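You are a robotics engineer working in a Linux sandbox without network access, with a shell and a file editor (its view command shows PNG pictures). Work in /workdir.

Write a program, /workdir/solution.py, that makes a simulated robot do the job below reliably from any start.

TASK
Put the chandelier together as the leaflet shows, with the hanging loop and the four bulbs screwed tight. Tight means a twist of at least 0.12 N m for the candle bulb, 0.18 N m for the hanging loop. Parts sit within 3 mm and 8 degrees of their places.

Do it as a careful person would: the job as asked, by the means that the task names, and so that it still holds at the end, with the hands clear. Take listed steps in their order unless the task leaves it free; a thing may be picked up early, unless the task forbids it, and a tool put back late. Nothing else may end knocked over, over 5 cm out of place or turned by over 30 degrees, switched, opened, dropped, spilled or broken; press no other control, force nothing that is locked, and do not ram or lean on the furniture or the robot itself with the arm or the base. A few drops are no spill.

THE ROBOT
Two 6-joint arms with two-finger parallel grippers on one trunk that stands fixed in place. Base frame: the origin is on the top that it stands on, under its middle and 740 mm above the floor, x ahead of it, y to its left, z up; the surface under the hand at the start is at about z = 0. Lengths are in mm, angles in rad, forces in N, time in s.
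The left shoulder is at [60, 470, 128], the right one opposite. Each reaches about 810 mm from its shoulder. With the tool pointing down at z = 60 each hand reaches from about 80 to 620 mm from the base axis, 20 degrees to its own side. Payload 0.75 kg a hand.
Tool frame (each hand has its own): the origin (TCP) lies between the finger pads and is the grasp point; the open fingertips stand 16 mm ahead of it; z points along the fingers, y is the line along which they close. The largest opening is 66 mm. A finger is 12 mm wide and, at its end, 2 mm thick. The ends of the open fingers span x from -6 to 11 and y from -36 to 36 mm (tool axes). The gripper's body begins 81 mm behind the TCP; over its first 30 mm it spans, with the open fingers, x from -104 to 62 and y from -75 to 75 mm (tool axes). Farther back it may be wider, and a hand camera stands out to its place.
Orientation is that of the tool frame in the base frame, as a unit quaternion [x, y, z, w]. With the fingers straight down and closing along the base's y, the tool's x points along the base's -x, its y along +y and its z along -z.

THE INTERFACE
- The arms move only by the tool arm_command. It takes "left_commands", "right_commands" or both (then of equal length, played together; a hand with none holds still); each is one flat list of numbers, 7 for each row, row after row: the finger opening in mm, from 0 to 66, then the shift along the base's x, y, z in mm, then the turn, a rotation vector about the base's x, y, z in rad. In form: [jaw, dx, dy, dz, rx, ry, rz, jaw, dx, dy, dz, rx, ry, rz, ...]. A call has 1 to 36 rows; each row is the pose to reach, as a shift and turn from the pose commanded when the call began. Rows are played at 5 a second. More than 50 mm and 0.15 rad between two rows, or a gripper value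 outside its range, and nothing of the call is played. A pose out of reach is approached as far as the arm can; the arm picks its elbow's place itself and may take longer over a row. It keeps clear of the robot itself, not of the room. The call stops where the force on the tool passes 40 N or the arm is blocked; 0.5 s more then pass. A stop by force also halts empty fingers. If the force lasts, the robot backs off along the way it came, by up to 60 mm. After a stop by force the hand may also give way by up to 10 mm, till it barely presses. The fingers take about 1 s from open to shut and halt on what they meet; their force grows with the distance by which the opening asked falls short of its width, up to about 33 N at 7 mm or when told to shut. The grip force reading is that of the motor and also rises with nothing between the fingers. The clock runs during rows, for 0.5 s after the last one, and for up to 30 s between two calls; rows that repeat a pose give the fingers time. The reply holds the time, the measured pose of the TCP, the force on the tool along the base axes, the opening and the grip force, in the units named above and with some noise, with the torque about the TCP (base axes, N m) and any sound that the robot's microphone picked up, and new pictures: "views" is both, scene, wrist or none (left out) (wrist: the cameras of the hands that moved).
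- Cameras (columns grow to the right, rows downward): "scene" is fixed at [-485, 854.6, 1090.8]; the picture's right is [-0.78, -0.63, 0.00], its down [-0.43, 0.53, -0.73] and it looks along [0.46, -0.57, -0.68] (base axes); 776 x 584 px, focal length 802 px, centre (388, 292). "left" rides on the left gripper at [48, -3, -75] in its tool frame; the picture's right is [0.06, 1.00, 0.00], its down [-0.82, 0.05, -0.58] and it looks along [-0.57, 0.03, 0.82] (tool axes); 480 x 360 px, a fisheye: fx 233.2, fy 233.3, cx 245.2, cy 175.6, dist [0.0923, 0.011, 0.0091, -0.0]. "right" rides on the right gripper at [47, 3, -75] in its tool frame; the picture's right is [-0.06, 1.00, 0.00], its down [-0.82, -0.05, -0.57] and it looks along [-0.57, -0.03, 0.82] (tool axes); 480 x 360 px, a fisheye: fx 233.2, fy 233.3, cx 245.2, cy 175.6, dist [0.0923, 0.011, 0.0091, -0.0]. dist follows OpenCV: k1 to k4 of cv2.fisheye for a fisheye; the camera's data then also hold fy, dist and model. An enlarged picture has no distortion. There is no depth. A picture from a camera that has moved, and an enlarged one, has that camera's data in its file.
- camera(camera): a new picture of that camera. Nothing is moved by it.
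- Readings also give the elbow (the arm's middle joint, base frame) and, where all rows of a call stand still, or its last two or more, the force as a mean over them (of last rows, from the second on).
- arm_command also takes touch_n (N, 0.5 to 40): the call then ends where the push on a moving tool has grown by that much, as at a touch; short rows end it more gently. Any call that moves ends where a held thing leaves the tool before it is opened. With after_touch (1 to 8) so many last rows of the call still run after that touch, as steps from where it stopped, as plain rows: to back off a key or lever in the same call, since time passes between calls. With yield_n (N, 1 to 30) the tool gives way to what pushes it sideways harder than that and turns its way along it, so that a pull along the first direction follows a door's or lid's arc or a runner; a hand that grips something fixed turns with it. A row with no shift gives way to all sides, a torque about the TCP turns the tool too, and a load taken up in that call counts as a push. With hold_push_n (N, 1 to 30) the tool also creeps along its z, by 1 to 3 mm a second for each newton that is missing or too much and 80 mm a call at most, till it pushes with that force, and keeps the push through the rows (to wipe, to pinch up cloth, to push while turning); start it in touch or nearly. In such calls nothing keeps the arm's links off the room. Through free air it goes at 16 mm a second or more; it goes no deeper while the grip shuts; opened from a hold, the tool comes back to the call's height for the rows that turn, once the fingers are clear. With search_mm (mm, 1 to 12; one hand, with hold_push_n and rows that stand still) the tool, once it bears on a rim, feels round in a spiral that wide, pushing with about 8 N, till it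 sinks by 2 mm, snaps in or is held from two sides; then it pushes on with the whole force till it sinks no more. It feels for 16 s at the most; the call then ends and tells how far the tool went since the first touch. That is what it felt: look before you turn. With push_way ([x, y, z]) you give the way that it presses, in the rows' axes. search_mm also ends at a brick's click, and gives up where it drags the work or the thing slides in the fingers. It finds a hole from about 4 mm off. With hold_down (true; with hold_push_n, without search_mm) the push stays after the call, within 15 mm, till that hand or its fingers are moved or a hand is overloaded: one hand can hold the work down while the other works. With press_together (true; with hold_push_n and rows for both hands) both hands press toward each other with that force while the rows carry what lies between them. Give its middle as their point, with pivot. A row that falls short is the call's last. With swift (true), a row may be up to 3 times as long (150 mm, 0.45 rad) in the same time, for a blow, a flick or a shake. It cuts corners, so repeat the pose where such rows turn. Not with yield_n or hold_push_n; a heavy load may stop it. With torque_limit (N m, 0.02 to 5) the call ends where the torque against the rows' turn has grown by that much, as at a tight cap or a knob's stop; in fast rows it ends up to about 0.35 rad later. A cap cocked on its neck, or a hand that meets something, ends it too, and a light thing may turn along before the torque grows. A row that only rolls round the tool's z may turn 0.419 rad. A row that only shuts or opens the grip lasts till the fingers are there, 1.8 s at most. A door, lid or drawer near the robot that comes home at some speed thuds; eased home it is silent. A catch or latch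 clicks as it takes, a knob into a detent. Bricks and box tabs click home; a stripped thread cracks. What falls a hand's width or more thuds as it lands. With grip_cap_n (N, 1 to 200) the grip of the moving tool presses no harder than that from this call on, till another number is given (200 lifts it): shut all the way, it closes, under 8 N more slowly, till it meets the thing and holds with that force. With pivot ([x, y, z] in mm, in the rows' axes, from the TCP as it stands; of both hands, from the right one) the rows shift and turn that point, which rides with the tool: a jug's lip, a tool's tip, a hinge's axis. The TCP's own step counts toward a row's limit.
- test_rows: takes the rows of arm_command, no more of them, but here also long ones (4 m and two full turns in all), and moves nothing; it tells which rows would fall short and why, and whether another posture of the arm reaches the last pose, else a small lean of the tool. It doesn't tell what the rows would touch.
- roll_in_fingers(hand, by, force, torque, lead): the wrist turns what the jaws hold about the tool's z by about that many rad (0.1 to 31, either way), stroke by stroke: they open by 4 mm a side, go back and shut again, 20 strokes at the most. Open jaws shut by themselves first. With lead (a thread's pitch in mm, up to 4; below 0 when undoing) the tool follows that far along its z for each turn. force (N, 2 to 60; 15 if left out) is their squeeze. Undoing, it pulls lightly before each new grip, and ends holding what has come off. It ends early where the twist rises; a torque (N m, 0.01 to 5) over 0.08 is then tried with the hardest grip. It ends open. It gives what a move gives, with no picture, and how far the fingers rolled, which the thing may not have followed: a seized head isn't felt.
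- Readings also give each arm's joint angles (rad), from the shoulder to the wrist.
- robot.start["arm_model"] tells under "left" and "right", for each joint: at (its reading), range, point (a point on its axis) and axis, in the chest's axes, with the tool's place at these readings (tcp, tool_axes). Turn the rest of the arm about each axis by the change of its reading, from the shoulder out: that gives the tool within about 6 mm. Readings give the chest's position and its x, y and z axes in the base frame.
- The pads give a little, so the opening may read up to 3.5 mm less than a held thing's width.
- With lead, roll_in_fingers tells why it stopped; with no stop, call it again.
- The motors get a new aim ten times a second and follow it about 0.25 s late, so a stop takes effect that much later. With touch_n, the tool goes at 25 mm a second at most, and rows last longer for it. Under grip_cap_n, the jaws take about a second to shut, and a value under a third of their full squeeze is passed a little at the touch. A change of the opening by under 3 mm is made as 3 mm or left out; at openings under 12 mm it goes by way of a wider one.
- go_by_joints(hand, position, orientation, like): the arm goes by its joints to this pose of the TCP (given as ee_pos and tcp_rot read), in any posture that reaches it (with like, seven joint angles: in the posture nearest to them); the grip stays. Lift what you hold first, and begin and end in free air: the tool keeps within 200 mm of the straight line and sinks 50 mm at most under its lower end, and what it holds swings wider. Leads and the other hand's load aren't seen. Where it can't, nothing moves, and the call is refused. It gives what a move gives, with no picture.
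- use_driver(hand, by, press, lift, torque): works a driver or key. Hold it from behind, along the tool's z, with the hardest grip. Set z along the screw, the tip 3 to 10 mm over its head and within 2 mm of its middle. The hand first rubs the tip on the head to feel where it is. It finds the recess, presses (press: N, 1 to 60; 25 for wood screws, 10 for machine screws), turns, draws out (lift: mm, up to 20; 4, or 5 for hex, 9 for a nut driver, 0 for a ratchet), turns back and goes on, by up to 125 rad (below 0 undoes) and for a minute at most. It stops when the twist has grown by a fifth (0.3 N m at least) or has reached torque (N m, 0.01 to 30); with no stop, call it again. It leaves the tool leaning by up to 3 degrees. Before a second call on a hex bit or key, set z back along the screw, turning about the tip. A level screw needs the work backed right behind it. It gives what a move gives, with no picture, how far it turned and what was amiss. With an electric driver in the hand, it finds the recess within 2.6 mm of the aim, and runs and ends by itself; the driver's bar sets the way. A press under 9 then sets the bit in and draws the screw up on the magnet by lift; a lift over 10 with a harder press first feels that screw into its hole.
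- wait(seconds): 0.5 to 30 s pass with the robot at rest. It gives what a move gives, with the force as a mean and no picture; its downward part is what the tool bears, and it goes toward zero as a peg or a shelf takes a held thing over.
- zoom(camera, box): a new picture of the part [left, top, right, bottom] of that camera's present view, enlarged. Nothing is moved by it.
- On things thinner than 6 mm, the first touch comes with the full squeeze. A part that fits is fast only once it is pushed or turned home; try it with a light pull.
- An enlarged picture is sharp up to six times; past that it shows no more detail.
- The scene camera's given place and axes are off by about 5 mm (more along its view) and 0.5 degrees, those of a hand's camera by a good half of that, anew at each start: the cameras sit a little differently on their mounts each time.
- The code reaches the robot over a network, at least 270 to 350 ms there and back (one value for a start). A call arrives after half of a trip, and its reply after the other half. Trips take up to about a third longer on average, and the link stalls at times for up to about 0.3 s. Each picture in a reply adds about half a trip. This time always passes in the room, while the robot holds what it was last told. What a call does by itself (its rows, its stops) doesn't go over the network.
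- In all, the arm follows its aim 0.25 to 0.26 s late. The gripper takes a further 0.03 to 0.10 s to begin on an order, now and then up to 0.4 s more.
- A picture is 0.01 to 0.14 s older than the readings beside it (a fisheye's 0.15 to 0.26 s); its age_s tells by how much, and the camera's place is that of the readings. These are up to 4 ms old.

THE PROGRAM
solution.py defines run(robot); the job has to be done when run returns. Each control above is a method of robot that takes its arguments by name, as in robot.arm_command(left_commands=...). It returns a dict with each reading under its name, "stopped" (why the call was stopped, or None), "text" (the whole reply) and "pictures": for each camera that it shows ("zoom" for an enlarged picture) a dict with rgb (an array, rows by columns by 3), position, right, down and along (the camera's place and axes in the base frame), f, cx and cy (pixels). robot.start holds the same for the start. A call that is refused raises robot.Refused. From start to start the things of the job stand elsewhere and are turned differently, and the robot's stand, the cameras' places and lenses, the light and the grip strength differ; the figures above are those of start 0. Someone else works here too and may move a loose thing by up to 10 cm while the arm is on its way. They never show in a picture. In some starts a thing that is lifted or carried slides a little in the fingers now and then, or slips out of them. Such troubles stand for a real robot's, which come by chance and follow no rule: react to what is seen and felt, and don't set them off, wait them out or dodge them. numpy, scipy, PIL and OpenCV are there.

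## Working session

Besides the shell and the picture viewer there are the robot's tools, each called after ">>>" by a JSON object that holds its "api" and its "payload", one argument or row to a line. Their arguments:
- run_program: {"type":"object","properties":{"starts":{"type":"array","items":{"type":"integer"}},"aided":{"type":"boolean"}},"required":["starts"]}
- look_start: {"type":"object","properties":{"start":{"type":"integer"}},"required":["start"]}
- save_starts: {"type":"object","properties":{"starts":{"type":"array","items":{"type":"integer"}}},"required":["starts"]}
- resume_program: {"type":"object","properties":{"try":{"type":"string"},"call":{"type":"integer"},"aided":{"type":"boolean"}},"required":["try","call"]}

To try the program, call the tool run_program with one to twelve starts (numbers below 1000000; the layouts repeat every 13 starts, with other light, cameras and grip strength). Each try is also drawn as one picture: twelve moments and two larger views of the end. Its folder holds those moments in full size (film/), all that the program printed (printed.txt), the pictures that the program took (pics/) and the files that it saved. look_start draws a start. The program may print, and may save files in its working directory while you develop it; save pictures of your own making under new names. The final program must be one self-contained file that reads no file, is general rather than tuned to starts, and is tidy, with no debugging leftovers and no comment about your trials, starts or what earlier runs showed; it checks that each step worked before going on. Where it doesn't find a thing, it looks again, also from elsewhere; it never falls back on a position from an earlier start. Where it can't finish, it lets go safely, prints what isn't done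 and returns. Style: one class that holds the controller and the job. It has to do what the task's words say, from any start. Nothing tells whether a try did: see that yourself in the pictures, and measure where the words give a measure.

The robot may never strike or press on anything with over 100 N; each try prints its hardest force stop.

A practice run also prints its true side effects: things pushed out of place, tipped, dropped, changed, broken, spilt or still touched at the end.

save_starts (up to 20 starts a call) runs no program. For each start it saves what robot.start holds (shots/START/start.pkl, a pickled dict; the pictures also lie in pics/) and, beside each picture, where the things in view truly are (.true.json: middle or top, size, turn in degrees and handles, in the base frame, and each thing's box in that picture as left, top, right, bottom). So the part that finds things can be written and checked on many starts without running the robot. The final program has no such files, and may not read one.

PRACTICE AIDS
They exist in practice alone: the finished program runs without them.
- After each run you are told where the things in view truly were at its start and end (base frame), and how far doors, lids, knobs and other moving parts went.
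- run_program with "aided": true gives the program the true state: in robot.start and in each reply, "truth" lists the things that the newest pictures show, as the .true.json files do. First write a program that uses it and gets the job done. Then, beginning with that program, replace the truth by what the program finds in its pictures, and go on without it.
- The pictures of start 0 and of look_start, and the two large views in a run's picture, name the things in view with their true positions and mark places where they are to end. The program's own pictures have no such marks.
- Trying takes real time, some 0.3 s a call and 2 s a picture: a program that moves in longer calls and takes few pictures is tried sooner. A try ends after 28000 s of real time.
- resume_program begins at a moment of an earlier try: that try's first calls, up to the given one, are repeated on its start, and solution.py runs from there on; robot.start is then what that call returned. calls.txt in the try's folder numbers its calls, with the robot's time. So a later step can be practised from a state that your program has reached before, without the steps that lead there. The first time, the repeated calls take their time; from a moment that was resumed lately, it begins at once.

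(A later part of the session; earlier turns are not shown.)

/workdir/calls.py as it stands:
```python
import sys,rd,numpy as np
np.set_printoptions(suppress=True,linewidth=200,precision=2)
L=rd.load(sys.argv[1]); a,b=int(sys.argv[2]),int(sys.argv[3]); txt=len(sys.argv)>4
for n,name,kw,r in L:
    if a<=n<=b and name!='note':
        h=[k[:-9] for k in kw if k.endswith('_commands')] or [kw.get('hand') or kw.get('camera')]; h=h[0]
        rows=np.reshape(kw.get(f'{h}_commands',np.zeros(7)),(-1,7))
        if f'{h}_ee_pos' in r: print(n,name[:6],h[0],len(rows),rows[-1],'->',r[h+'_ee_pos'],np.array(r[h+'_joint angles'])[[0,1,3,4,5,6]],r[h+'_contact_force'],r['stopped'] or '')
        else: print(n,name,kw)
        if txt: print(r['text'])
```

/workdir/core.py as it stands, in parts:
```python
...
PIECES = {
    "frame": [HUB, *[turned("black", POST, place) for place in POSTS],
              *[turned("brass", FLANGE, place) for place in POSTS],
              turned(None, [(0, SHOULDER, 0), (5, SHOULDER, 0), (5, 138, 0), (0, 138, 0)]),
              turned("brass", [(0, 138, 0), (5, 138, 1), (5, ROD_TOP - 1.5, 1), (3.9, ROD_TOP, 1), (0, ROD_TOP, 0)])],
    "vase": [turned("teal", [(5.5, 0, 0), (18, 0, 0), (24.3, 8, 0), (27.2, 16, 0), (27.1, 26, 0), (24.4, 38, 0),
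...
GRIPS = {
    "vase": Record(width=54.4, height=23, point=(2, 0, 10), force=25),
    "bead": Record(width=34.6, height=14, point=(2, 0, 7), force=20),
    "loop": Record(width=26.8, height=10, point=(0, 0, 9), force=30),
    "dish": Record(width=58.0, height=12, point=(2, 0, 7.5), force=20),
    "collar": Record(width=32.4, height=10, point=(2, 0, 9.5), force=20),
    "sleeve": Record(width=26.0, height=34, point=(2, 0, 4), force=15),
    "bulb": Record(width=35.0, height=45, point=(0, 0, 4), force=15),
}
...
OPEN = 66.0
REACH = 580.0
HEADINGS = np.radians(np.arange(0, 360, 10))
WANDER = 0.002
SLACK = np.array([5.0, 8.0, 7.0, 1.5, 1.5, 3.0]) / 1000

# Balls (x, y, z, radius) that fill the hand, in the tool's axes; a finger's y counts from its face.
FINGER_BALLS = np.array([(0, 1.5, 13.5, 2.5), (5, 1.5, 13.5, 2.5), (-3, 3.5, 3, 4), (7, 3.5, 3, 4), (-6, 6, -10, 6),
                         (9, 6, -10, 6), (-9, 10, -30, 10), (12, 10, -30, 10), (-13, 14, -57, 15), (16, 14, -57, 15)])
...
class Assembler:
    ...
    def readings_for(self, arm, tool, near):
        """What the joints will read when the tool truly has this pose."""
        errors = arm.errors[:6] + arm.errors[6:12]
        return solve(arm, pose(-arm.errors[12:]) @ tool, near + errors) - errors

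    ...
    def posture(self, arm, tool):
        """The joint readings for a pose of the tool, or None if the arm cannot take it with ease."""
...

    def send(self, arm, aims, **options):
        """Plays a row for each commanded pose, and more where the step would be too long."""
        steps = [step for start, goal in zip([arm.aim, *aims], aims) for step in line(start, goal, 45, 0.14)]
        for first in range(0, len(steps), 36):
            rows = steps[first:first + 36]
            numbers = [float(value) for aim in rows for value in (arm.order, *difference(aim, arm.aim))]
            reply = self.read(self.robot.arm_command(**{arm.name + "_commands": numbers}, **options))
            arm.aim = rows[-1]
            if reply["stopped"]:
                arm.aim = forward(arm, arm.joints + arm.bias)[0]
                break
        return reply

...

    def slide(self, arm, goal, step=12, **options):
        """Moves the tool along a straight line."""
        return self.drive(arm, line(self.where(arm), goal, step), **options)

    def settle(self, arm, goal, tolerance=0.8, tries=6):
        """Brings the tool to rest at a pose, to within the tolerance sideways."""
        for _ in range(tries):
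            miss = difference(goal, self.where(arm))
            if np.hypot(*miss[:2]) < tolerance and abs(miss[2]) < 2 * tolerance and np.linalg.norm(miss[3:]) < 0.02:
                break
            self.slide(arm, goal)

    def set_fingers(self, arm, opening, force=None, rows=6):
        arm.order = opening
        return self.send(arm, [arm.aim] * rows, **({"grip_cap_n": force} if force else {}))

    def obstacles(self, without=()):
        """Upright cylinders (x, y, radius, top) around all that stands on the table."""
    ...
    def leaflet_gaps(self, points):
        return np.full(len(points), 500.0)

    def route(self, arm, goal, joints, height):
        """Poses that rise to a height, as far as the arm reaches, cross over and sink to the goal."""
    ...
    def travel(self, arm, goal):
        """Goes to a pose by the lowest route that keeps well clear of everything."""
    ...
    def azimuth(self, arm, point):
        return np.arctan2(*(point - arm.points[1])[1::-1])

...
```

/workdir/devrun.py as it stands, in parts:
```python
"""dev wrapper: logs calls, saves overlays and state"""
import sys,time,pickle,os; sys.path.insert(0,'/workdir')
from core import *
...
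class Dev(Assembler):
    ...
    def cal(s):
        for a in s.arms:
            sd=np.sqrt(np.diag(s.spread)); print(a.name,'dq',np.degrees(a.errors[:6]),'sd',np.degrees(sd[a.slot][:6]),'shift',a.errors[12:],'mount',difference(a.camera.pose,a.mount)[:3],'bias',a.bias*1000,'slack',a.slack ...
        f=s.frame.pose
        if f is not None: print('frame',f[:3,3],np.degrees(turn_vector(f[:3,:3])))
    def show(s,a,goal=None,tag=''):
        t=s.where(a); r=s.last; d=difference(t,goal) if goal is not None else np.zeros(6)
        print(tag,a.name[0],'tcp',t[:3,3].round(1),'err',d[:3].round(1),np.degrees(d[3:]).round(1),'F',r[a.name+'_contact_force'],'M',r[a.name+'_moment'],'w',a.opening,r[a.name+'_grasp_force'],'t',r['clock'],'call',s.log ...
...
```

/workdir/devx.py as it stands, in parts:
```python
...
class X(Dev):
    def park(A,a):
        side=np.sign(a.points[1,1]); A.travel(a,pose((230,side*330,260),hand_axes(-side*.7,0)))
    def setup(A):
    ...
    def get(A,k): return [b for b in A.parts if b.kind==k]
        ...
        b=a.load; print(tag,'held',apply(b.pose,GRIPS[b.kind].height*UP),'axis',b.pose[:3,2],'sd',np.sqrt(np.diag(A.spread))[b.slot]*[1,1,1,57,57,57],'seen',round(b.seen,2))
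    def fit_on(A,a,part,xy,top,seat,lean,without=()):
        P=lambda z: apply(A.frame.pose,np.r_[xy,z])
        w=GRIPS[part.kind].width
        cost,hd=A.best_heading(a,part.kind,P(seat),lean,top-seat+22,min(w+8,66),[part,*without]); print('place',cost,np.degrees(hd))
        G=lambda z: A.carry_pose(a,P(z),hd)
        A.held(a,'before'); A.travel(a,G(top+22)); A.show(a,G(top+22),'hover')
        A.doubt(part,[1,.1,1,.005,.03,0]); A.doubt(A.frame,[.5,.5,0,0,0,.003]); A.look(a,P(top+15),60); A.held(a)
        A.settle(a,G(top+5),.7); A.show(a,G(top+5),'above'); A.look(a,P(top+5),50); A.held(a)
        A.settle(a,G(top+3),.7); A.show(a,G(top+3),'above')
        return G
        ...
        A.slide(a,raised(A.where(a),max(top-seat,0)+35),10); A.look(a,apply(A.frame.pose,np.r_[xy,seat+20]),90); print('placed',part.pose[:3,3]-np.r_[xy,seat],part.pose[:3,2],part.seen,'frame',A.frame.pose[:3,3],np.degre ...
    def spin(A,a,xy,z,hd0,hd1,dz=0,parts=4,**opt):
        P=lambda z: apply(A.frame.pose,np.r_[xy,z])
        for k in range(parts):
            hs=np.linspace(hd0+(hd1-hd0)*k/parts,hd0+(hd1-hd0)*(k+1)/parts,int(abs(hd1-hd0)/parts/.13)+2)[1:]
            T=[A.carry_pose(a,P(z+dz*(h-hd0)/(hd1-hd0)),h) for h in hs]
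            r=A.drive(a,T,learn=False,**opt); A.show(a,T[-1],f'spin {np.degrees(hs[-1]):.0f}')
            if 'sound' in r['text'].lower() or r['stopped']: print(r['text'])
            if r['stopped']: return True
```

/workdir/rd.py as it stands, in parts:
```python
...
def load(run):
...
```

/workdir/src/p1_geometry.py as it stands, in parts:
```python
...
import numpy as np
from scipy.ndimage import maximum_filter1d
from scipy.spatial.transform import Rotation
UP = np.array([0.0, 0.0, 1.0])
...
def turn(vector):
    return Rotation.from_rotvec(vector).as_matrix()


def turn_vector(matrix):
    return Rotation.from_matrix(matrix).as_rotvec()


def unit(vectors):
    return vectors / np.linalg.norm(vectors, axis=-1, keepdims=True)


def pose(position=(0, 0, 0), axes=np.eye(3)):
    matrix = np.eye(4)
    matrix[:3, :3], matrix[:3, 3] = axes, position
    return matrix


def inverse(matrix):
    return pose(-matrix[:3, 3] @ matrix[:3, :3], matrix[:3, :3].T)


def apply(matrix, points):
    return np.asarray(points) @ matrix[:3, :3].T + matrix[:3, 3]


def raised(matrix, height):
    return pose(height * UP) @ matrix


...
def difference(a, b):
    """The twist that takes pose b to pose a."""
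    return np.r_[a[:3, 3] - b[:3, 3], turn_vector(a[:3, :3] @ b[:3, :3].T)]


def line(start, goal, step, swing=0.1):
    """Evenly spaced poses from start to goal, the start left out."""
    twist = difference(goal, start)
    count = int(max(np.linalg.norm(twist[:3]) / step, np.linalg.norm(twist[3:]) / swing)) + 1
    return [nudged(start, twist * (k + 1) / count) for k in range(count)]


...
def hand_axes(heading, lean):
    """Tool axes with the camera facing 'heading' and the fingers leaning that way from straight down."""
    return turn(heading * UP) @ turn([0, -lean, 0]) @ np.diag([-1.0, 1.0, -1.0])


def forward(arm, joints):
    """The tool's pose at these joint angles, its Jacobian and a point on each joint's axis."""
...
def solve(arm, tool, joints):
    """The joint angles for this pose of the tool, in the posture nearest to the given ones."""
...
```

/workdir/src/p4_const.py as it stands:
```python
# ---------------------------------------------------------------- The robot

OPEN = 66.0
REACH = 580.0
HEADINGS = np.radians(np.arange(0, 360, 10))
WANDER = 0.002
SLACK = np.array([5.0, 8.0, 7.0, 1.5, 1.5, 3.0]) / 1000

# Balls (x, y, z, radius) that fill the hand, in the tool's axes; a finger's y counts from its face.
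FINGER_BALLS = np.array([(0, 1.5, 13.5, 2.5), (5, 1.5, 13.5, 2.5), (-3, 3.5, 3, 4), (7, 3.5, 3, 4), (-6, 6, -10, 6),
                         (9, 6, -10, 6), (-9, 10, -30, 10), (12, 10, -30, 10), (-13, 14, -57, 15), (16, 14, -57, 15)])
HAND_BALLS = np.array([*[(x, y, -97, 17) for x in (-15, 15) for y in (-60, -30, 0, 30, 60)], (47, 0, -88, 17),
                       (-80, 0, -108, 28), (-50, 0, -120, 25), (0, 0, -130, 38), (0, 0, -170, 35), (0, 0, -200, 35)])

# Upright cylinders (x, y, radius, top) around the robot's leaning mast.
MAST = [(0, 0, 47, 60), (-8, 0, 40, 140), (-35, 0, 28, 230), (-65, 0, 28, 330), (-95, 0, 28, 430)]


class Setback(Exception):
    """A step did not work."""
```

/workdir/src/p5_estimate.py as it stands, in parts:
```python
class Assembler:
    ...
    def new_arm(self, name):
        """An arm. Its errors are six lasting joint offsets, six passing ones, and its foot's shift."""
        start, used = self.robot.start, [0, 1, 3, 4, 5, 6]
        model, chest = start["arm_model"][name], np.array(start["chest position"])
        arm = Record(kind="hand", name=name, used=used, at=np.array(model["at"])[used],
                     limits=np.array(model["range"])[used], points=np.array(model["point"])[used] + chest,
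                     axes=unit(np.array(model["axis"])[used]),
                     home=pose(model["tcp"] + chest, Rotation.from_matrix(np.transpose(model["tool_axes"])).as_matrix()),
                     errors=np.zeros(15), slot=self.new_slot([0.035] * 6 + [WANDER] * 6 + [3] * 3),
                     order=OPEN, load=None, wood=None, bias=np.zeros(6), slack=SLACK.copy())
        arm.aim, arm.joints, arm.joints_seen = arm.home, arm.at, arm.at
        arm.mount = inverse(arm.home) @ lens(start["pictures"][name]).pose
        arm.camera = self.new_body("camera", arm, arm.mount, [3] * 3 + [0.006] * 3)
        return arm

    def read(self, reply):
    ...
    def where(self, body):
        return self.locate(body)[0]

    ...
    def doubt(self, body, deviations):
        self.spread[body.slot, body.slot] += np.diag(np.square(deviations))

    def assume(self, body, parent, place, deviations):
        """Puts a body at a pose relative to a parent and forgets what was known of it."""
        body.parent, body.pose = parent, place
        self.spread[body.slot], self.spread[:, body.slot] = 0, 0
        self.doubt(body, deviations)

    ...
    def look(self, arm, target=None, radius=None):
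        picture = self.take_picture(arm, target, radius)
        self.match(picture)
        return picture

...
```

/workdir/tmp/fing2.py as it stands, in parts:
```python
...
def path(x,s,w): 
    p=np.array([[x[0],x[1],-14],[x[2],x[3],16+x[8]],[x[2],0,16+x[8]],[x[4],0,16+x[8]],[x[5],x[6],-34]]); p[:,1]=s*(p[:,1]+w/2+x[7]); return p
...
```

```bash
cd /workdir && cp -r src tmp/src_bak1 && python - <<'E'
import re
def sub(f,a,b):
    s=open(f).read(); assert a in s,(f,a); open(f,'w').write(s.replace(a,b))
sub('src/p4_const.py','SLACK = np.array([5.0, 8.0, 7.0, 1.5, 1.5, 3.0]) / 1000\n','''SLACK = np.array([5.0, 8.0, 7.0, 1.5, 1.5, 3.0]) / 1000
SCATTER = np.array([2.5, 4.0, 3.5, 2.0, 2.0, 2.5]) / 1000
LEANS = (0.0, 0.15, 0.3, 0.4, 0.5, 0.6, -0.2, -0.35, -0.5)
''')
sub('src/p5_estimate.py','''order=OPEN, load=None, wood=None, bias=np.zeros(6), slack=SLACK.copy())
        arm.aim, arm.joints, arm.joints_seen = arm.home, arm.at, arm.at
''','''order=OPEN, load=None, wood=None, slack=SLACK.copy(), lag=np.r_[np.zeros(12), 0.02, 0.02],
                     lag_spread=np.diag(np.r_[3, 3, 6, [0.015] * 3, 2 * SCATTER, 0.01, 0.01] ** 2))
        arm.aim, arm.joints, arm.joints_seen = arm.home, arm.at, arm.at
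        self.learn_lag(arm, arm.at)
''')
s=open('src/p6_motion.py').read()
a=s.index('    def send('); b=s.index('    def slide(')
s=s[:a]+'''    def lag_terms(self, arm, joints):
        """How far each joint rests from its command is linear in the arm's 'lag': an offset of the
        commanded pose, a drift of each joint, and the sag of shoulder and elbow."""
        tool, jacobian, _ = forward(arm, joints)
        offset = np.linalg.solve(jacobian, block_diag(np.eye(3), tool[:3, :3]))
        return np.hstack([offset, np.eye(6), np.diag(jacobian[2] / 500)[:, 1:3]])

    def command_for(self, arm, joints):
        return joints + self.lag_terms(arm, joints) @ arm.lag

    def learn_lag(self, arm, command):
        terms, noise = self.lag_terms(arm, arm.joints), np.diag(SCATTER ** 2)
        arm.lag_spread[6:12, 6:12] += 0.5 * noise
        gain = arm.lag_spread @ terms.T @ np.linalg.inv(terms @ arm.lag_spread @ terms.T + noise)
        arm.lag = arm.lag + gain @ (command - self.command_for(arm, arm.joints))
        arm.lag_spread -= gain @ terms @ arm.lag_spread

    def rows(self, arm, aims):
        return {arm.name + "_commands": [float(v) for aim in aims for v in (arm.order, *difference(aim, arm.aim))]}

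    def allowed(self, arm, tools):
        """Whether the robot would take these poses one after the other without coming near itself."""
        joints = [self.posture(arm, tool) for tool in tools]
        if any(angles is None for angles in joints):
            return False
        aims = [forward(arm, self.command_for(arm, angles))[0] for angles in joints]
        return "short" not in self.robot.test_rows(**self.rows(arm, aims))["text"]

    def send(self, arm, aims, **options):
        """Plays a row for each commanded pose, and more where the step would be too long."""
        steps = [step for start, goal in zip([arm.aim, *aims], aims) for step in line(start, goal, 45, 0.14)]
        for first in range(0, len(steps), 36):
            reply = self.read(self.robot.arm_command(**self.rows(arm, steps[first:first + 36]), **options))
            arm.aim = steps[first:first + 36][-1]
            if reply["stopped"]:
                arm.aim = forward(arm, self.command_for(arm, arm.joints))[0]
                arm.lag_spread[:6, :6] += np.diag(np.square([3] * 3 + [0.01] * 3))
                break
        return reply

    def drive(self, arm, tools, learn=True, **options):
        """Takes the tool through these poses. Each joint is commanded past its friction in the way
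        it goes, and at the end to the middle of that slack, where it stays put."""
        start = joints = anchor = arm.joints
        way, aims = np.zeros(6), []
        for tool in tools:
            joints = self.readings_for(arm, tool, joints)
            moving = np.abs(joints - anchor) > 0.001
            way, anchor = np.where(moving, np.sign(joints - anchor), way), np.where(moving, joints, anchor)
            command = self.command_for(arm, joints)
            aims.append(command + way * arm.slack)
        reply = self.send(arm, [forward(arm, aim)[0] for aim in [*aims, aims[-1], aims[-1], command]], **options)
        short = joints - arm.joints
        if learn and not reply["stopped"] and "out of reach" not in reply["text"] and np.abs(short).max() < 0.06:
            self.learn_lag(arm, command)
            if np.abs(joints - start).max() < 0.08:
                arm.slack = np.clip(arm.slack + 0.2 * way * short, 0.4 * SLACK, 2 * SLACK)
        return reply

'''+s[b:]
open('src/p6_motion.py','w').write(s)
sub('src/p1_geometry.py','from scipy.ndimage','from scipy.linalg import block_diag\nfrom scipy.ndimage')
sub('src/p2_shapes.py','"loop": Record(width=26.8, height=10, point=(0, 0, 9), force=30)','"loop": Record(width=26.8, height=10, point=(1.5, 0, 10.5), force=30)')
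sub('src/p2_shapes.py','point=(0, 0, 4), force=15)','point=(1.5, 0, 4), force=15)')
sub('devrun.py',"'bias',a.bias*1000,","'lag',a.lag[:3],a.lag[3:]*1000,")
E
cat > src/p8_handle.py <<'E'
    # ------------------------------------------------------------ Planning

    def grip_pose(self, kind, position, heading, lean):
        """The tool's pose when it grips a part of this kind that stands at this position."""
        axes, grip = hand_axes(heading, lean), GRIPS[kind]
        return pose(position + grip.height * UP - axes @ grip.point, axes)

    def crowding(self, arm, tool, opening, cylinders):
        """How poor a pose is, by its nearness to things and to the limits of the arm."""
        stretch = self.stretch(arm, tool)
        swing = abs(np.angle(-complex(*tool[:2, 0]) / complex(*stretch[:2])))
        if np.linalg.norm(stretch) > REACH - 2 or swing > 2.75:
            return np.inf
        gaps = self.gaps(tool, opening, cylinders)
        return (np.inf if gaps.min() < 0 else np.exp(-gaps / 7).sum() + 0.02 * swing ** 2
                + np.exp((np.linalg.norm(stretch) - REACH) / 15) + np.exp((150 - np.linalg.norm(stretch[:2])) / 25))

    def stances(self, arm, kind, position, lean, rise, opening, cylinders, headings=HEADINGS):
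        """The ways to grip a part at this position and 'rise' higher up, as (cost, heading), best first."""
        found = []
        for heading in headings:
            tool = self.grip_pose(kind, position, heading, lean)
            cost = self.crowding(arm, raised(tool, rise), opening, cylinders)
            found.append((cost + self.crowding(arm, tool, opening, cylinders) if cost < np.inf else cost, heading))
        return sorted(entry for entry in found if entry[0] < np.inf)

    def grips(self, arm, part, lean):
        """The ways to pick a part up. The fingers have to pass on either side of the loop's ring."""
        place, headings, grip = self.where(part), HEADINGS, GRIPS[part.kind]
        if part.kind == "loop":
            headings = np.arctan2(place[1, 0], place[0, 0]) + np.r_[-0.3, -0.15, 0, 0.15, 0.3] + np.c_[[0, np.pi]]
        return self.stances(arm, part.kind, place[:3, 3], lean, self.hover(part.kind), min(grip.width + 16, OPEN),
                            self.obstacles([part]), np.ravel(headings))

    def hover(self, kind):
        """How far above its grip the hand waits for a look at a part."""
        return max(apply(piece.place, piece.rims)[:, 2].max() for piece in PIECES[kind]) - GRIPS[kind].height + 30

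    def deliveries(self, arm, kind, seat, lean):
        """The ways to bring a part down onto a seat."""
        position = apply(self.where(seat.parent), seat.position)
        cylinders = self.obstacles()
        cylinders = cylinders[np.linalg.norm(cylinders[:, :2] - position[:2], axis=1) > 8]
        return self.stances(arm, kind, position + GRIPS[kind].drop * UP, lean,
                            seat.entry - seat.position[2] + 14 - GRIPS[kind].drop, min(GRIPS[kind].width + 8, OPEN), cylinders)

    def plan(self, parts, seat, leans=LEANS):
        """The best way to take one of these parts to a seat, or None."""
        plans = []
        for arm in self.arms:
            for lean in leans:
                for delivery, _ in self.deliveries(arm, parts[0].kind, seat, lean)[:1]:
                    plans += [Record(cost=cost + delivery + (1.5 if lean > 0 else 4) * lean ** 2, arm=arm, part=part,
                                     lean=lean, heading=heading)
                              for part in parts for cost, heading in self.grips(arm, part, lean)[:5]]
        for plan in sorted(plans, key=lambda entry: entry.cost)[:40]:
            tool = self.grip_pose(plan.part.kind, self.where(plan.part)[:3, 3], plan.heading, plan.lean)
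            if self.allowed(plan.arm, [raised(tool, self.hover(plan.part.kind)), raised(tool, -4)]):
                return plan
        return None

    def free_spots(self, part):
        """Seats on the bare table, the roomiest and nearest first."""
        spots = np.mgrid[20:400:20, -400:401:20, 0:1].reshape(3, -1).T.astype(float)
        cylinders = self.obstacles([part])
        room = (np.linalg.norm(spots[:, None, :2] - cylinders[:, :2], axis=-1) - cylinders[:, 2]).min(1)
        feet = np.min([np.linalg.norm((spots - arm.points[1])[:, :2], axis=1) for arm in self.arms], axis=0)
        room = np.min([room, self.leaflet_gaps(spots), feet - 150], axis=0)
        order = np.argsort(0.03 * np.linalg.norm(spots - self.where(part)[:3, 3], axis=1) - np.minimum(room, 70))
        return [Record(parent=None, position=spots[k], entry=15.0) for k in order if room[k] > 40]

    # ------------------------------------------------------------ Handling

    def pick(self, plan):
        arm, part, grip = plan.arm, plan.part, GRIPS[plan.part.kind]
        rise = self.hover(part.kind)

        def goal(height=0.0):
            return raised(self.grip_pose(part.kind, self.where(part)[:3, 3], plan.heading, plan.lean), height)

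        arm.order = OPEN
        self.travel(arm, goal(rise))
        self.doubt(part, [3, 3, 0, 0, 0, 0])
        self.look(arm, goal()[:3, 3], 90)
        arm.order = min(grip.width + 16, OPEN)
        self.settle(arm, goal(rise - 12), 2)
        self.slide(arm, goal(6), 8)
        self.settle(arm, goal(), 1.2)
        self.show(arm, goal(), "at grip")
        self.set_fingers(arm, 0, grip.force, 8)
        self.take_hold(arm, part)
        self.slide(arm, raised(self.where(arm), 25), 5)
        self.show(arm, None, "lifted")

    def take_hold(self, arm, part):
        """The fingers have centred the part between them."""
        held = inverse(self.where(arm)) @ self.where(part)
        axis, centre = held[:3, 2], apply(held, GRIPS[part.kind].height * UP)
        axes = turn(np.cross(axis, unit(axis * [1, 0, 1]))) @ held[:3, :3]
        held = pose(centre * [1, 0, 1] - GRIPS[part.kind].height * axes[:, 2], axes)
        self.assume(part, arm, held, [1.5, 0.3, 1.5, 0.01, 0.04, 0.03 * (part.kind == "loop")])
        arm.load = part

    def carry_pose(self, arm, position, heading):
        """The tool's pose that holds its load upright at this position."""
        axis = arm.load.pose[:3, 2]
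        axes = hand_axes(heading, np.arctan2(-axis[0], -axis[2]))
        axes = turn(np.cross(axes @ axis, UP)) @ axes
        return pose(position - axes @ arm.load.pose[:3, 3], axes)

    def let_go(self, arm, parent, deviations):
        part, place = arm.load, self.where(arm.load)
        self.set_fingers(arm, min(GRIPS[part.kind].width + 8, OPEN))
        self.assume(part, parent, inverse(self.where(parent)) @ place, deviations)
        arm.load = None
E
python - <<'E'
import sys; sys.path.insert(0,'/workdir')
s=open('/workdir/src/p2_shapes.py').read()
for k,d in dict(vase=1,bead=1,loop=0,dish=1,collar=7,sleeve=1,bulb=0).items():
    import re
    s=re.sub(r'("%s": Record\(width.*force=\d+)\)'%k,r'\1, drop=%d)'%d,s)
open('/workdir/src/p2_shapes.py','w').write(s)
from core import *
h=hand_axes(0.3,.4); print(h.T@UP)
E
./build.sh
```

```text
[-0.38941834  0.         -0.92106099]
```

```bash
cd /workdir && python - <<'E'
s=open('devx.py').read()
a=s.index('    def fit_on'); b=s.index('    def spin')
s=s[:a]+'''    def seat(A,xy,z,top): return Record(parent=A.frame,position=np.r_[xy,z],entry=top)
    def bring(A,a,S,hd=None):
        part=a.load; top=S.entry
        P=lambda z: apply(A.where(S.parent),np.r_[S.position[:2],z])
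        ax=part.pose[:3,2]
        if hd is None: cost,hd=A.deliveries(a,part.kind,S,np.arctan2(-ax[0],-ax[2]))[0]; print('place',round(cost,2),np.degrees(hd))
        G=lambda z: A.carry_pose(a,P(z),hd)
        A.travel(a,G(top+14)); A.show(a,G(top+14),'hover')
        A.doubt(part,[1,.1,1,.005,.03,0]); A.doubt(A.frame,[.5,.5,0,0,0,.003]); A.look(a,P(top+15),70); A.held(a)
        A.settle(a,G(top+4),.8); A.show(a,G(top+4),'above'); A.look(a,P(top+10),60); A.held(a)
        A.settle(a,G(top+4),.8); A.show(a,G(top+4),'above')
        return G
    def lower(A,a,G,S):
        z1=S.position[2]+GRIPS[a.load.kind].drop
        for z in [max(S.entry-12,z1),z1+8,z1]:
            A.slide(a,G(z),3 if z>S.entry-13 else 6,learn=z<S.entry-13); A.show(a,G(z),f'down {z:.0f}')
    def finish(A,a,S):
        part=a.load; A.let_go(a,S.parent,[1,1,2,.02,.02,.05*(part.kind=='loop')]); yaw=np.arctan2(part.pose[1,0],part.pose[0,0]); part.pose=pose(S.position,turn(yaw*UP))
        A.slide(a,raised(A.where(a),max(S.entry-S.position[2],A.hover(part.kind)-20)+20),10); A.look(a,A.where(part)[:3,3]+20*UP,90); print('placed',part.pose[:3,3]-S.position,part.pose[:3,2],round(part.seen,2),'frame',A.frame.pose[:3,3],np.degrees(turn_vector(A.frame.pose[:3,:3])))
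    def free(A,k): return [b for b in A.get(k) if b.parent is None]
    def doplan(A,parts,S,leans=LEANS):
        t=time.time(); p=A.plan(parts,S,leans)
        print('plan',parts[0].kind,p and (p.arm.name,A.where(p.part)[:2,3].round(),p.lean,round(np.degrees(p.heading)),round(p.cost,2)),round(time.time()-t,1),'s'); return p
    def move(A,parts,S):
        p=A.doplan(parts,S)
        if p is None: return False
        for o in A.arms:
            if o is not p.arm and abs(A.where(o)[1,3])<400: A.park(o)
        A.pick(p); G=A.bring(p.arm,S); A.lower(p.arm,G,S); A.finish(p.arm,S); return True
'''+s[b:]
s=s.replace("A.travel(a,pose((230,side*330,260),hand_axes(-side*.7,0)))","A.travel(a,pose((280,side*450,240),hand_axes(0,0)))")
open('devx.py','w').write(s)
E
cat > solution.py <<'E'
import sys; sys.path.insert(0,'/workdir')
from devx import *
def run(robot):
    A=X(robot); L,R=A.arms; A.setup(); A.verbose=False
    for k,z in(('vase',42),('bead',110)): A.move(A.get(k),A.seat((0,0),z,ROD_TOP))
    A.verbose=True; print('LOOP')
    b=A.get('loop')[0]; S=A.seat((0,0),138,ROD_TOP)
    p=A.doplan([b],S,(0,))
    if p is None:
        for spot in A.free_spots(b)[:5]:
            print(spot.position)
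            if A.move([b],spot): break
        p=A.doplan([b],S,(0,))
    a=p.arm; A.pick(p)
    P=lambda z: apply(A.frame.pose,np.r_[0,0,z]); hd=A.azimuth(R,P(0))+np.pi/2; top=ROD_TOP
    G=A.bring(a,S,hd); print(a.joints)
    for z in (top-3,top-7,top-11,top-15):
        A.slide(a,G(z),3,learn=False); A.show(a,G(z),f'down {z}'); print('  z',A.where(b)[2,3])
    A.look(a,P(top+15),60); A.held(a)
    z=A.where(b)[2,3]-3
    for k in range(8):
        st=A.spin(a,(0,0),z,hd,hd-np.pi,-1,2,torque_limit=.25); zz=A.where(b)[2,3]; print('stroke',k,'z',zz)
        A.set_fingers(a,52); A.show(a,None,'open')
        if st: break
        T=[A.carry_pose(a,P(zz),h) for h in np.linspace(hd-np.pi,hd,25)[1:]]; A.drive(a,T); A.settle(a,T[-1],1)
        A.set_fingers(a,0,30,8); A.show(a,T[-1],'shut'); A.doubt(b,[1,.1,2,.02,.03,.1]); A.look(a,P(top+15),60); A.held(a); z=A.where(b)[2,3]-3
    place=A.where(b); A.assume(b,A.frame,inverse(A.frame.pose)@place,[1,1,2,.02,.02,.2]); a.load=None
    A.slide(a,raised(A.where(a),25),10); A.look(a,P(150),70); print(b.pose[:3,3])
    A.park(R); A.cal()
E
cat > pr.sh <<'E'
#!/bin/bash
# pr.sh from-pattern nlines [run]
d=$(ls -d /workdir/runs/${3:-}* | tail -1); sed -n "/$1/,\$p" $d/printed.txt | cut -c1-200 | head -$2
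E
chmod +x pr.sh
```

```text
(no output)
```

>>> {"api": "run_program", "payload": {
  "starts": [9],
  "aided": true
}}

```text
start 9: the program crashed; ended at 248 s after 100 calls; force stops 0; side effects: none; picture: runs/017_start9/film.png
truly, at the start (base frame, mm): drip dish middle [10.0, 116.0, 9.0], turned -95.0 degrees; candle collar middle [250.0, 192.0, 8.0], turned -120.0 degrees; candle sleeve middle [133.0, -180.0, 25.0], turned -72.0 degrees; drip dish middle [45.0, 327.0, 9.0], turned -71.0 degrees; candle collar middle [232.0, 300.0, 8.0], turned -80.0 degrees; candle sleeve middle [155.0, -129.0, 25.0], turned -120.0 degrees; drip dish middle [123.0, 192.0, 9.0], turned -105.0 degrees; candle collar middle [337.0, 317.0, 8.0], turned -98.0 degrees; candle sleeve middle [116.0, -274.0, 25.0], turned -107.0 degrees; drip dish middle [152.0, 304.0, 9.0], turned -83.0 degrees; candle collar middle [184.0, 447.0, 8.0], turned -100.0 degrees; candle sleeve middle [217.0, -344.0, 25.0], turned -106.0 degrees; center vase middle [64.0, -161.0, 34.0], turned -111.0 degrees; neck bead middle [42.0, -281.0, 14.0], turned -113.0 degrees; candle bulb middle [270.0, -166.0, 50.0], turned -90.0 degrees; candle bulb middle [270.0, -232.0, 50.0], turned -90.0 degrees
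truly, at the end (base frame, mm): drip dish middle [10.0, 116.0, 9.0], turned -95.0 degrees; candle collar middle [250.0, 192.0, 8.0], turned -120.0 degrees; candle sleeve middle [133.0, -180.0, 25.0], turned -72.0 degrees; drip dish middle [45.0, 327.0, 9.0], turned -71.0 degrees; candle collar middle [232.0, 300.0, 8.0], turned -80.0 degrees; candle sleeve middle [155.0, -129.0, 25.0], turned -120.0 degrees; drip dish middle [123.0, 192.0, 9.0], turned -105.0 degrees; candle collar middle [337.0, 317.0, 8.0], turned -98.0 degrees; candle sleeve middle [116.0, -274.0, 25.0], turned -107.0 degrees; drip dish middle [152.0, 304.0, 9.0], turned -83.0 degrees; candle collar middle [184.0, 447.0, 8.0], turned -100.0 degrees; candle sleeve middle [217.0, -344.0, 25.0], turned -106.0 degrees; center vase middle [185.0, 29.0, 76.0], turned -61.0 degrees; neck bead middle [185.0, 30.0, 124.0], turned -15.0 degrees; candle bulb middle [270.0, -166.0, 50.0], turned -90.0 degrees; candle bulb middle [270.0, -232.0, 50.0], turned -90.0 degrees
01, 0.04, 0.01] w 33.9 18.9 t 153.2 call 51
down 111 r tcp [184.9  28.9 132.4] err [-0.8 -0.5 -0.4] [-0.   0.1 -0.1] F [0.6, 1.8, -0.1] M [-0.09, 0.07, -0.03] w 33.9 18.9 t 155.1 call 52
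placed [-0.44 -0.1  -0.47] [-0.   -0.01  1.  ] 0.86 frame [185.58  29.44   0.21] [0.17 0.11 0.14]
LOOP
plan loop None 1.4 s
[  40. -240.    0.]
plan loop ('right', array([  98., -350.]), -0.35, 90, np.float64(1.44)) 0.5 s
  pic 15 call 62 r loop:0.62 sleeve:0.87 sleeve:0.53 fing [1.0, 1.0]
at grip r tcp [  93.9 -368.8  102.5] err [ -4.4 -23.8  83.2] [-5.7  0.9 -0.3] F [-2.5, -4.5, -0.7] M [-0.09, -0.02, 0.06] w 42.9 0.1 t 196.8 call 75
lifted r tcp [  90.7 -383.8  210.5] err [0. 0. 0.] [0. 0. 0.] F [1.5, 1.0, 2.2] M [0.09, -0.09, 0.04] w 0.0 24.9 t 202.9 call 77
place 0.01 119.99999999999999
hover r tcp [  86.6 -393.2  252.6] err [  38.3 -138.8  121.4] [ -7.1   0.6 -31.2] F [0.2, -0.5, -4.5] M [0.1, -0.08, -0.05] w 0.0 23.7 t 204.2 call 78
  pic 16 call 79 r sleeve:0.88 fing []
 held [-54.58   0.    76.16] axis [ 0.43  0.   -0.9 ] sd [1.8  0.32 1.8  0.64 2.85 1.71] seen 0.0
above r tcp [  88.1 -395.   254.5] err [  39.7 -140.6  133.3] [ -6.5   0.9 -31.8] F [-1.1, 2.7, 1.6] M [0.04, 0.01, -0.08] w 0.0 24.1 t 211.5 call 85
  pic 17 call 86 r sleeve:0.86 fing []
 held [-54.58   0.    76.16] axis [ 0.43  0.   -0.9 ] sd [1.8  0.32 1.8  0.64 2.85 1.71] seen 0.0
above r tcp [  92.4 -398.5  255.1] err [  44.  -144.1  133.9] [ -5.9   0.8 -33.5] F [-0.8, 3.2, 1.8] M [0.13, -0.01, -0.06] w 0.0 24.1 t 218.7 call 92
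down 3 r tcp [  68.1 -315.5  175.3] err [ 19.7 -61.1  70.1] [ -1.4   0.9 -15.6] F [0.1, 5.5, 1.4] M [0.14, -0.03, -0.04] w 0.0 23.9 t 229.9 call 95
down 8 r tcp [  68.2 -315.3  181. ] err [ 19.9 -60.9  70.8] [ -1.3   1.2 -15.7] F [-1.0, 6.2, 2.1] M [0.11, 0.01, -0.04] w 0.0 24.0 t 237.8 call 96
down 0 r tcp [  68.1 -317.2  171.8] err [ 19.8 -62.8  69.5] [ -1.5   0.9 -15.6] F [1.3, 5.7, 0.4] M [0.14, 0.1, 0.03] w 0.0 24.2 t 242.9 call 97
  pic 18 call 100 r loop:0.00 sleeve:0.84 sleeve:0.84 fing [1.0]
placed [0. 0. 0.] [0. 0. 1.] 0.0 frame [185.52  29.53   0.2 ] [0.17 0.14 0.12]
plan loop None 0.0 s
Traceback (most recent call last):
  File "solution.py", line 14, in run
    a=p.arm; A.pick(p)
      ^^^^^
AttributeError: 'NoneType' object has no attribute 'arm'
```

```bash
cd /workdir && ./pr.sh plan 75
```

```text
plan vase ('right', array([  64., -161.]), 0.3, 20, np.float64(0.28)) 0.6 s
at grip r tcp [  64.5 -161.6   34.6] err [0.3 0.8 1.4] [ 0.1  0.  -0. ] F [-0.5, -0.3, 0.3] M [0.06, 0.07, -0.12] w 65.9 0.1 t 75.9 call 22
lifted r tcp [  64.8 -164.4   58.4] err [0. 0. 0.] [0. 0. 0.] F [0.4, -3.4, -2.2] M [0.03, 0.08, -0.1] w 55.0 22.7 t 82.0 call 24
place 0.04 70.0
hover r tcp [186.   31.6 197.1] err [-0.3  2.1 -2.1] [-0.1  0.1  0.3] F [3.1, 9.6, 1.4] M [-0.1, 0.01, -0.05] w 55.0 22.8 t 90.1 call 25
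 held [ 3.04 -0.03 11.45] axis [-0.3  -0.   -0.95] sd [0.57 0.25 0.3  0.31 0.64 0.  ] seen 0.67
above r tcp [186.3  28.8 188.1] err [ 0.  -0.1 -1.3] [-0.1 -0.1  0.3] F [0.8, 2.4, -2.9] M [0.09, 0.07, -0.04] w 55.0 23.0 t 92.6 call 27
 held [ 3.06 -0.03 11.44] axis [-0.3  -0.   -0.95] sd [0.42 0.24 0.27 0.29 0.48 0.  ] seen 0.59
above r tcp [186.9  28.9 188. ] err [ 0.6  0.1 -1.5] [-0.2  0.   0.3] F [0.8, 2.4, -2.9] M [0.09, 0.07, -0.04] w 55.0 23.0 t 92.6 call 28
down 139 r tcp [186.8  28.  173.6] err [ 0.6 -0.8  0.1] [ 0.  -0.1 -0. ] F [1.6, 4.2, 0.0] M [-0.09, 0.11, 0.07] w 55.0 23.1 t 95.8 call 29
down 51 r tcp [186.2  28.5  89.7] err [ 0.1 -0.4  3.9] [ 0.3 -0.2  0. ] F [-0.4, -0.1, -1.6] M [0.06, 0.06, -0.03] w 55.0 22.7 t 100.3 call 30
down 43 r tcp [185.7  29.3  79.4] err [-0.3  0.3  1.6] [ 0.4 -0.   0. ] F [0.1, 3.0, -1.5] M [-0.01, 0.03, -0.07] w 55.0 22.3 t 102.2 call 31
placed [-0.22 -0.57 -1.44] [-0.  0.  1.] 0.52 frame [186.    29.1    0.15] [0.14 0.11 0.22]
plan bead ('right', array([  42., -281.]), 0.3, 340, np.float64(0.49)) 0.8 s
at grip r tcp [  42.5 -281.3   21.3] err [0.2 0.5 0. ] [-0.3 -0.   0.4] F [0.3, -1.8, -1.3] M [0.1, 0.1, 0.0] w 50.7 0.1 t 126.4 call 41
lifted r tcp [  42.5 -281.    46.6] err [0. 0. 0.] [0. 0. 0.] F [0.0, -2.6, -1.3] M [0.1, -0.01, 0.01] w 33.9 18.9 t 132.1 call 43
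place 0.03 80.0
hover r tcp [187.4  29.6 191.8] err [1.7 1.  5.5] [ 1.1 -0.3  0.4] F [1.4, 4.0, 3.1] M [-0.08, 0.02, 0.02] w 33.9 19.0 t 143.1 call 45
 held [ 2.32 -0.09  7.32] axis [-0.3  -0.   -0.95] sd [0.31 0.18 0.33 0.43 0.68 0.  ] seen 0.85
above r tcp [185.6  29.2 176.5] err [-0.2  0.1 -0.1] [-0.2 -0.1  0.2] F [1.8, 6.1, 1.7] M [-0.11, 0.05, 0.04] w 33.9 18.6 t 147.5 call 48
 held [ 2.35 -0.09  7.27] axis [-0.3  -0.   -0.95] sd [0.22 0.16 0.26 0.37 0.49 0.  ] seen 0.84
above r tcp [186.   29.3 176.5] err [ 0.2  0.1 -0. ] [-0.3 -0.   0.2] F [1.8, 6.1, 1.7] M [-0.11, 0.05, 0.04] w 33.9 18.6 t 147.5 call 49
down 139 r tcp [185.2  28.6 161.4] err [-0.6 -0.6  0.9] [ 0.   0.1 -0.2] F [-0.1, -3.2, -1.3] M [0.05, -0.1, -0.01] w 33.9 19.0 t 150.9 call 50
down 119 r tcp [185.4  28.7 140.2] err [-0.3 -0.6 -0.6] [ 0.  -0.1  0. ] F [0.0, -1.8, -1.6] M [-0.01, 0.04, 0.01] w 33.9 18.9 t 153.2 call 51
down 111 r tcp [184.9  28.9 132.4] err [-0.8 -0.5 -0.4] [-0.   0.1 -0.1] F [0.6, 1.8, -0.1] M [-0.09, 0.07, -0.03] w 33.9 18.9 t 155.1 call 52
placed [-0.44 -0.1  -0.47] [-0.   -0.01  1.  ] 0.86 frame [185.58  29.44   0.21] [0.17 0.11 0.14]
LOOP
plan loop None 1.4 s
[  40. -240.    0.]
plan loop ('right', array([  98., -350.]), -0.35, 90, np.float64(1.44)) 0.5 s
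  pic 15 call 62 r loop:0.62 sleeve:0.87 sleeve:0.53 fing [1.0, 1.0]
at grip r tcp [  93.9 -368.8  102.5] err [ -4.4 -23.8  83.2] [-5.7  0.9 -0.3] F [-2.5, -4.5, -0.7] M [-0.09, -0.02, 0.06] w 42.9 0.1 t 196.8 call 75
lifted r tcp [  90.7 -383.8  210.5] err [0. 0. 0.] [0. 0. 0.] F [1.5, 1.0, 2.2] M [0.09, -0.09, 0.04] w 0.0 24.9 t 202.9 call 77
place 0.01 119.99999999999999
hover r tcp [  86.6 -393.2  252.6] err [  38.3 -138.8  121.4] [ -7.1   0.6 -31.2] F [0.2, -0.5, -4.5] M [0.1, -0.08, -0.05] w 0.0 23.7 t 204.2 call 78
  pic 16 call 79 r sleeve:0.88 fing []
 held [-54.58   0.    76.16] axis [ 0.43  0.   -0.9 ] sd [1.8  0.32 1.8  0.64 2.85 1.71] seen 0.0
above r tcp [  88.1 -395.   254.5] err [  39.7 -140.6  133.3] [ -6.5   0.9 -31.8] F [-1.1, 2.7, 1.6] M [0.04, 0.01, -0.08] w 0.0 24.1 t 211.5 call 85
  pic 17 call 86 r sleeve:0.86 fing []
 held [-54.58   0.    76.16] axis [ 0.43  0.   -0.9 ] sd [1.8  0.32 1.8  0.64 2.85 1.71] seen 0.0
above r tcp [  92.4 -398.5  255.1] err [  44.  -144.1  133.9] [ -5.9   0.8 -33.5] F [-0.8, 3.2, 1.8] M [0.13, -0.01, -0.06] w 0.0 24.1 t 218.7 call 92
down 3 r tcp [  68.1 -315.5  175.3] err [ 19.7 -61.1  70.1] [ -1.4   0.9 -15.6] F [0.1, 5.5, 1.4] M [0.14, -0.03, -0.04] w 0.0 23.9 t 229.9 call 95
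down 8 r tcp [  68.2 -315.3  181. ] err [ 19.9 -60.9  70.8] [ -1.3   1.2 -15.7] F [-1.0, 6.2, 2.1] M [0.11, 0.01, -0.04] w 0.0 24.0 t 237.8 call 96
down 0 r tcp [  68.1 -317.2  171.8] err [ 19.8 -62.8  69.5] [ -1.5   0.9 -15.6] F [1.3, 5.7, 0.4] M [0.14, 0.1, 0.03] w 0.0 24.2 t 242.9 call 97
  pic 18 call 100 r loop:0.00 sleeve:0.84 sleeve:0.84 fing [1.0]
placed [0. 0. 0.] [0. 0. 1.] 0.0 frame [185.52  29.53   0.2 ] [0.17 0.14 0.12]
plan loop None 0.0 s
Traceback (most recent call last):
  File "solution.py", line 14, in run
    a=p.arm; A.pick(p)
      ^^^^^
AttributeError: 'NoneType' object has no attribute 'arm'
```

```bash
cd /workdir && python calls.py 17 56 72 t | grep -E "^[0-9]+ |reach|short" | cut -c1-260
```

```text
56 test_rows {'right_commands': [42.6, -92.5945767033098, -372.86402004958757, -106.79874367115404, -0.3073262264300601, 0.0376506689993606, 0.17654267778546853, 42.6, -90.55066035998144, -373.0515658765553, -187.3858900204235, -0.31369557872973175, 0.03225714
right hand would fall short: row 2 (row 2: the arm would meet the robot's body; short by 58.0 mm and 0.017 rad; no clear posture reaches the last pose from here; it does with the tool turned by [-0.524, 0.0, 0.017] rad about the base axes)
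57 test_rows {'right_commands': [42.6, -92.82763542319975, -372.8844861855964, -106.78794478207791, -0.3021812226421438, 0.014250477777102985, 0.32531363519120543, 42.6, -90.79247412460879, -373.0629236926794, -187.368173520041, -0.3092823087819755, 0.00932518
right hand would fall short: row 2 (row 2: the arm would meet the robot's body; short by 70.0 mm and 0.017 rad; no clear posture reaches the last pose from here; it does with the tool turned by [-0.524, -0.07, 0.017] rad about the base axes)
58 test_rows {'right_commands': [42.6, -93.05502670463008, -372.93771155953584, -106.7763989500178, -0.29583565758733976, -0.009369905156675646, 0.47400905161883594, 42.6, -91.02811779756763, -373.1075352055328, -187.34891621335967, -0.3036483640956471, -0.013
right hand would fall short: row 2 (row 2: the arm would meet the robot's body; short by 76.0 mm and 0.035 rad; no clear posture reaches the last pose from here; it does with the tool turned by [-0.454, 0.244, 0.017] rad about the base axes)
59 test_rows {'right_commands': [42.6, -93.2717181839646, -373.02292136909966, -106.76465930626225, -0.28827799912544405, -0.03321429050723575, 0.6226206460453751, 42.6, -91.25235363464111, -373.1849875685896, -187.32886602265214, -0.2967844955785101, -0.03711
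right hand would fall short: row 2 (row 2: the arm would meet the robot's body; short by 80.0 mm and 0.035 rad; no clear posture reaches the last pose from here)
60 test_rows {'right_commands': [42.6, -92.74804166959191, -371.14600566514105, -107.54779089330141, -0.6659517543143889, 0.07597643722989807, 0.1779807395822096, 42.6, -91.47735116961726, -371.6822002807379, -187.61541134492325, -0.6719156042457347, 0.0698641
every row is in reach
61 arm_co r 30 [  66.    -92.75 -371.15 -107.55   -0.67    0.08    0.18] -> [95.3, -350.1, 97.5] [ 1.33 -0.41  2.48 -0.03  1.45 -0.23] [-0.1, -3.3, -0.3] 
62 zoom {'camera': 'right', 'box': [119, 17, 368, 266]}
63 arm_co r 5 [ 42.8    0.38   0.09 -12.9    0.     0.     0.  ] -> [95.6, -348.3, 96.1] [ 1.33 -0.4   2.48 -0.03  1.44 -0.23] [-0.4, -0.9, 0.5] 
right hand out of reach, approached as far as the arm can: row 1 (row 1: the arm would meet the robot's body; short by 7.0 mm and 0.017 rad)
64 arm_co r 4 [42.8 -0.  -0.  -0.   0.   0.   0. ] -> [96.5, -349.7, 94.8] [ 1.32 -0.39  2.48 -0.03  1.44 -0.24] [-0.4, -2.0, 0.6] 
65 arm_co r 4 [42.8  -0.56 -0.36 -5.16  0.   -0.   -0.  ] -> [96.2, -349.8, 92.0] [ 1.32 -0.39  2.49 -0.03  1.43 -0.23] [1.6, 0.1, 3.5] 
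right hand out of reach, approached as far as the arm can: row 1 (row 1: the arm would meet the robot's body; short by 4.0 mm and 0.0 rad)
66 arm_co r 4 [42.8  0.   0.   0.  -0.  -0.  -0. ] -> [96.1, -351.0, 91.2] [ 1.32 -0.39  2.49 -0.03  1.43 -0.23] [1.0, 2.2, 2.4] 
right hand out of reach, approached as far as the arm can: row 1 (row 1: the arm would meet the robot's body; short by 6.0 mm and 0.017 rad)
67 arm_co r 4 [42.8  0.   0.   0.  -0.   0.   0. ] -> [96.0, -350.8, 91.0] [ 1.32 -0.39  2.49 -0.03  1.42 -0.23] [0.9, 0.1, 2.5] 
right hand out of reach, approached as far as the arm can: row 1 (row 1: the arm would meet the robot's body; short by 5.0 mm and 0.017 rad)
68 arm_co r 4 [42.8  0.   0.   0.  -0.   0.  -0. ] -> [96.0, -351.0, 90.9] [ 1.32 -0.39  2.49 -0.03  1.42 -0.23] [2.0, 1.1, 1.3] 
right hand out of reach, approached as far as the arm can: row 1 (row 1: the arm would meet the robot's body; short by 7.0 mm and 0.017 rad)
69 arm_co r 11 [ 42.8    0.67  -1.41 -57.17  -0.    -0.01  -0.01] -> [95.9, -351.1, 90.8] [ 1.32 -0.39  2.49 -0.03  1.42 -0.23] [0.2, -0.6, 1.8] 
right hand out of reach, approached as far as the arm can: row 1 (row 1: the arm would meet the robot's body; short by 8.0 mm and 0.035 rad)
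70 arm_co r 10 [42.8   0.11 -0.19 -5.95 -0.   -0.   -0.  ] -> [94.8, -355.3, 102.3] [ 1.32 -0.41  2.47 -0.03  1.49 -0.24] [-1.2, 0.9, 3.8] 
right hand out of reach, approached as far as the arm can: row 6 (row 6: the arm would meet the robot's body; short by 8.0 mm and 0.0 rad)
71 arm_co r 11 [42.8 -0.   0.   0.   0.   0.   0. ] -> [92.1, -363.0, 104.9] [ 1.33 -0.43  2.48 -0.03  1.52 -0.24] [-0.6, 1.1, 2.4] 
right hand out of reach, approached as far as the arm can: row 8 (row 8: the arm would meet the robot's body; short by 6.0 mm and 0.0 rad)
72 arm_co r 12 [42.8  0.   0.   0.  -0.  -0.  -0. ] -> [91.0, -368.5, 106.1] [ 1.33 -0.43  2.49 -0.03  1.54 -0.24] [-0.2, 0.9, 3.1] 
right hand out of reach, approached as far as the arm can: row 9 (row 9: the arm would meet the robot's body; short by 4.0 mm and 0.0 rad)
```

```bash
cd /workdir && cp solution.py tmp/exp_loop.py && cat > solution.py <<'E'
import sys,re; sys.path.insert(0,'/workdir')
from devx import *
def run(robot):
    A=X(robot); L,R=A.arms; a=R; az=np.radians(70); u=np.array([np.cos(az),np.sin(az),0]); O=np.array([60,-470,0.])
    g=pose(O+230*u+150*UP,hand_axes(az,0)); A.drive(a,sum(A.route(a,g,A.posture(a,g),290),[])); A.settle(a,g)
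    out=[]
    rs=np.linspace(200,60,36)
    for w,sws in ((44,(0,15,30,-30,60,90,180-20)),(66,(0,))):
      for sw in sws:
        for lean in ((0,-.2,-.35,-.5,-.65,.2) if sw<100 else (0,.2,.4)):
            row=[]
            for z in (15,35,55,75,95,115,140,170,200):
                T=[pose(O+r*u+z*UP,hand_axes(az+np.radians(sw),lean)) for r in rs]
                off=A.lag_terms(a,a.joints)[:,:6]@a.lag[:6]
                t=robot.test_rows(right_commands=[float(v) for t in T for v in (w,*difference(pose(t[:3,3]+a.lag[:3],t[:3,:3]@turn(a.lag[3:6])),a.aim))])['text']
                m=re.search(r'short: row (\d+)',t); r=rs[int(m[1])-1] if m else 0; row.append(int(r)); out.append((w,sw,lean,z,r,t))
            print(w,sw,lean,row)
    pickle.dump(out,open('map.pkl','wb'))
E
```

```text
(no output)
```

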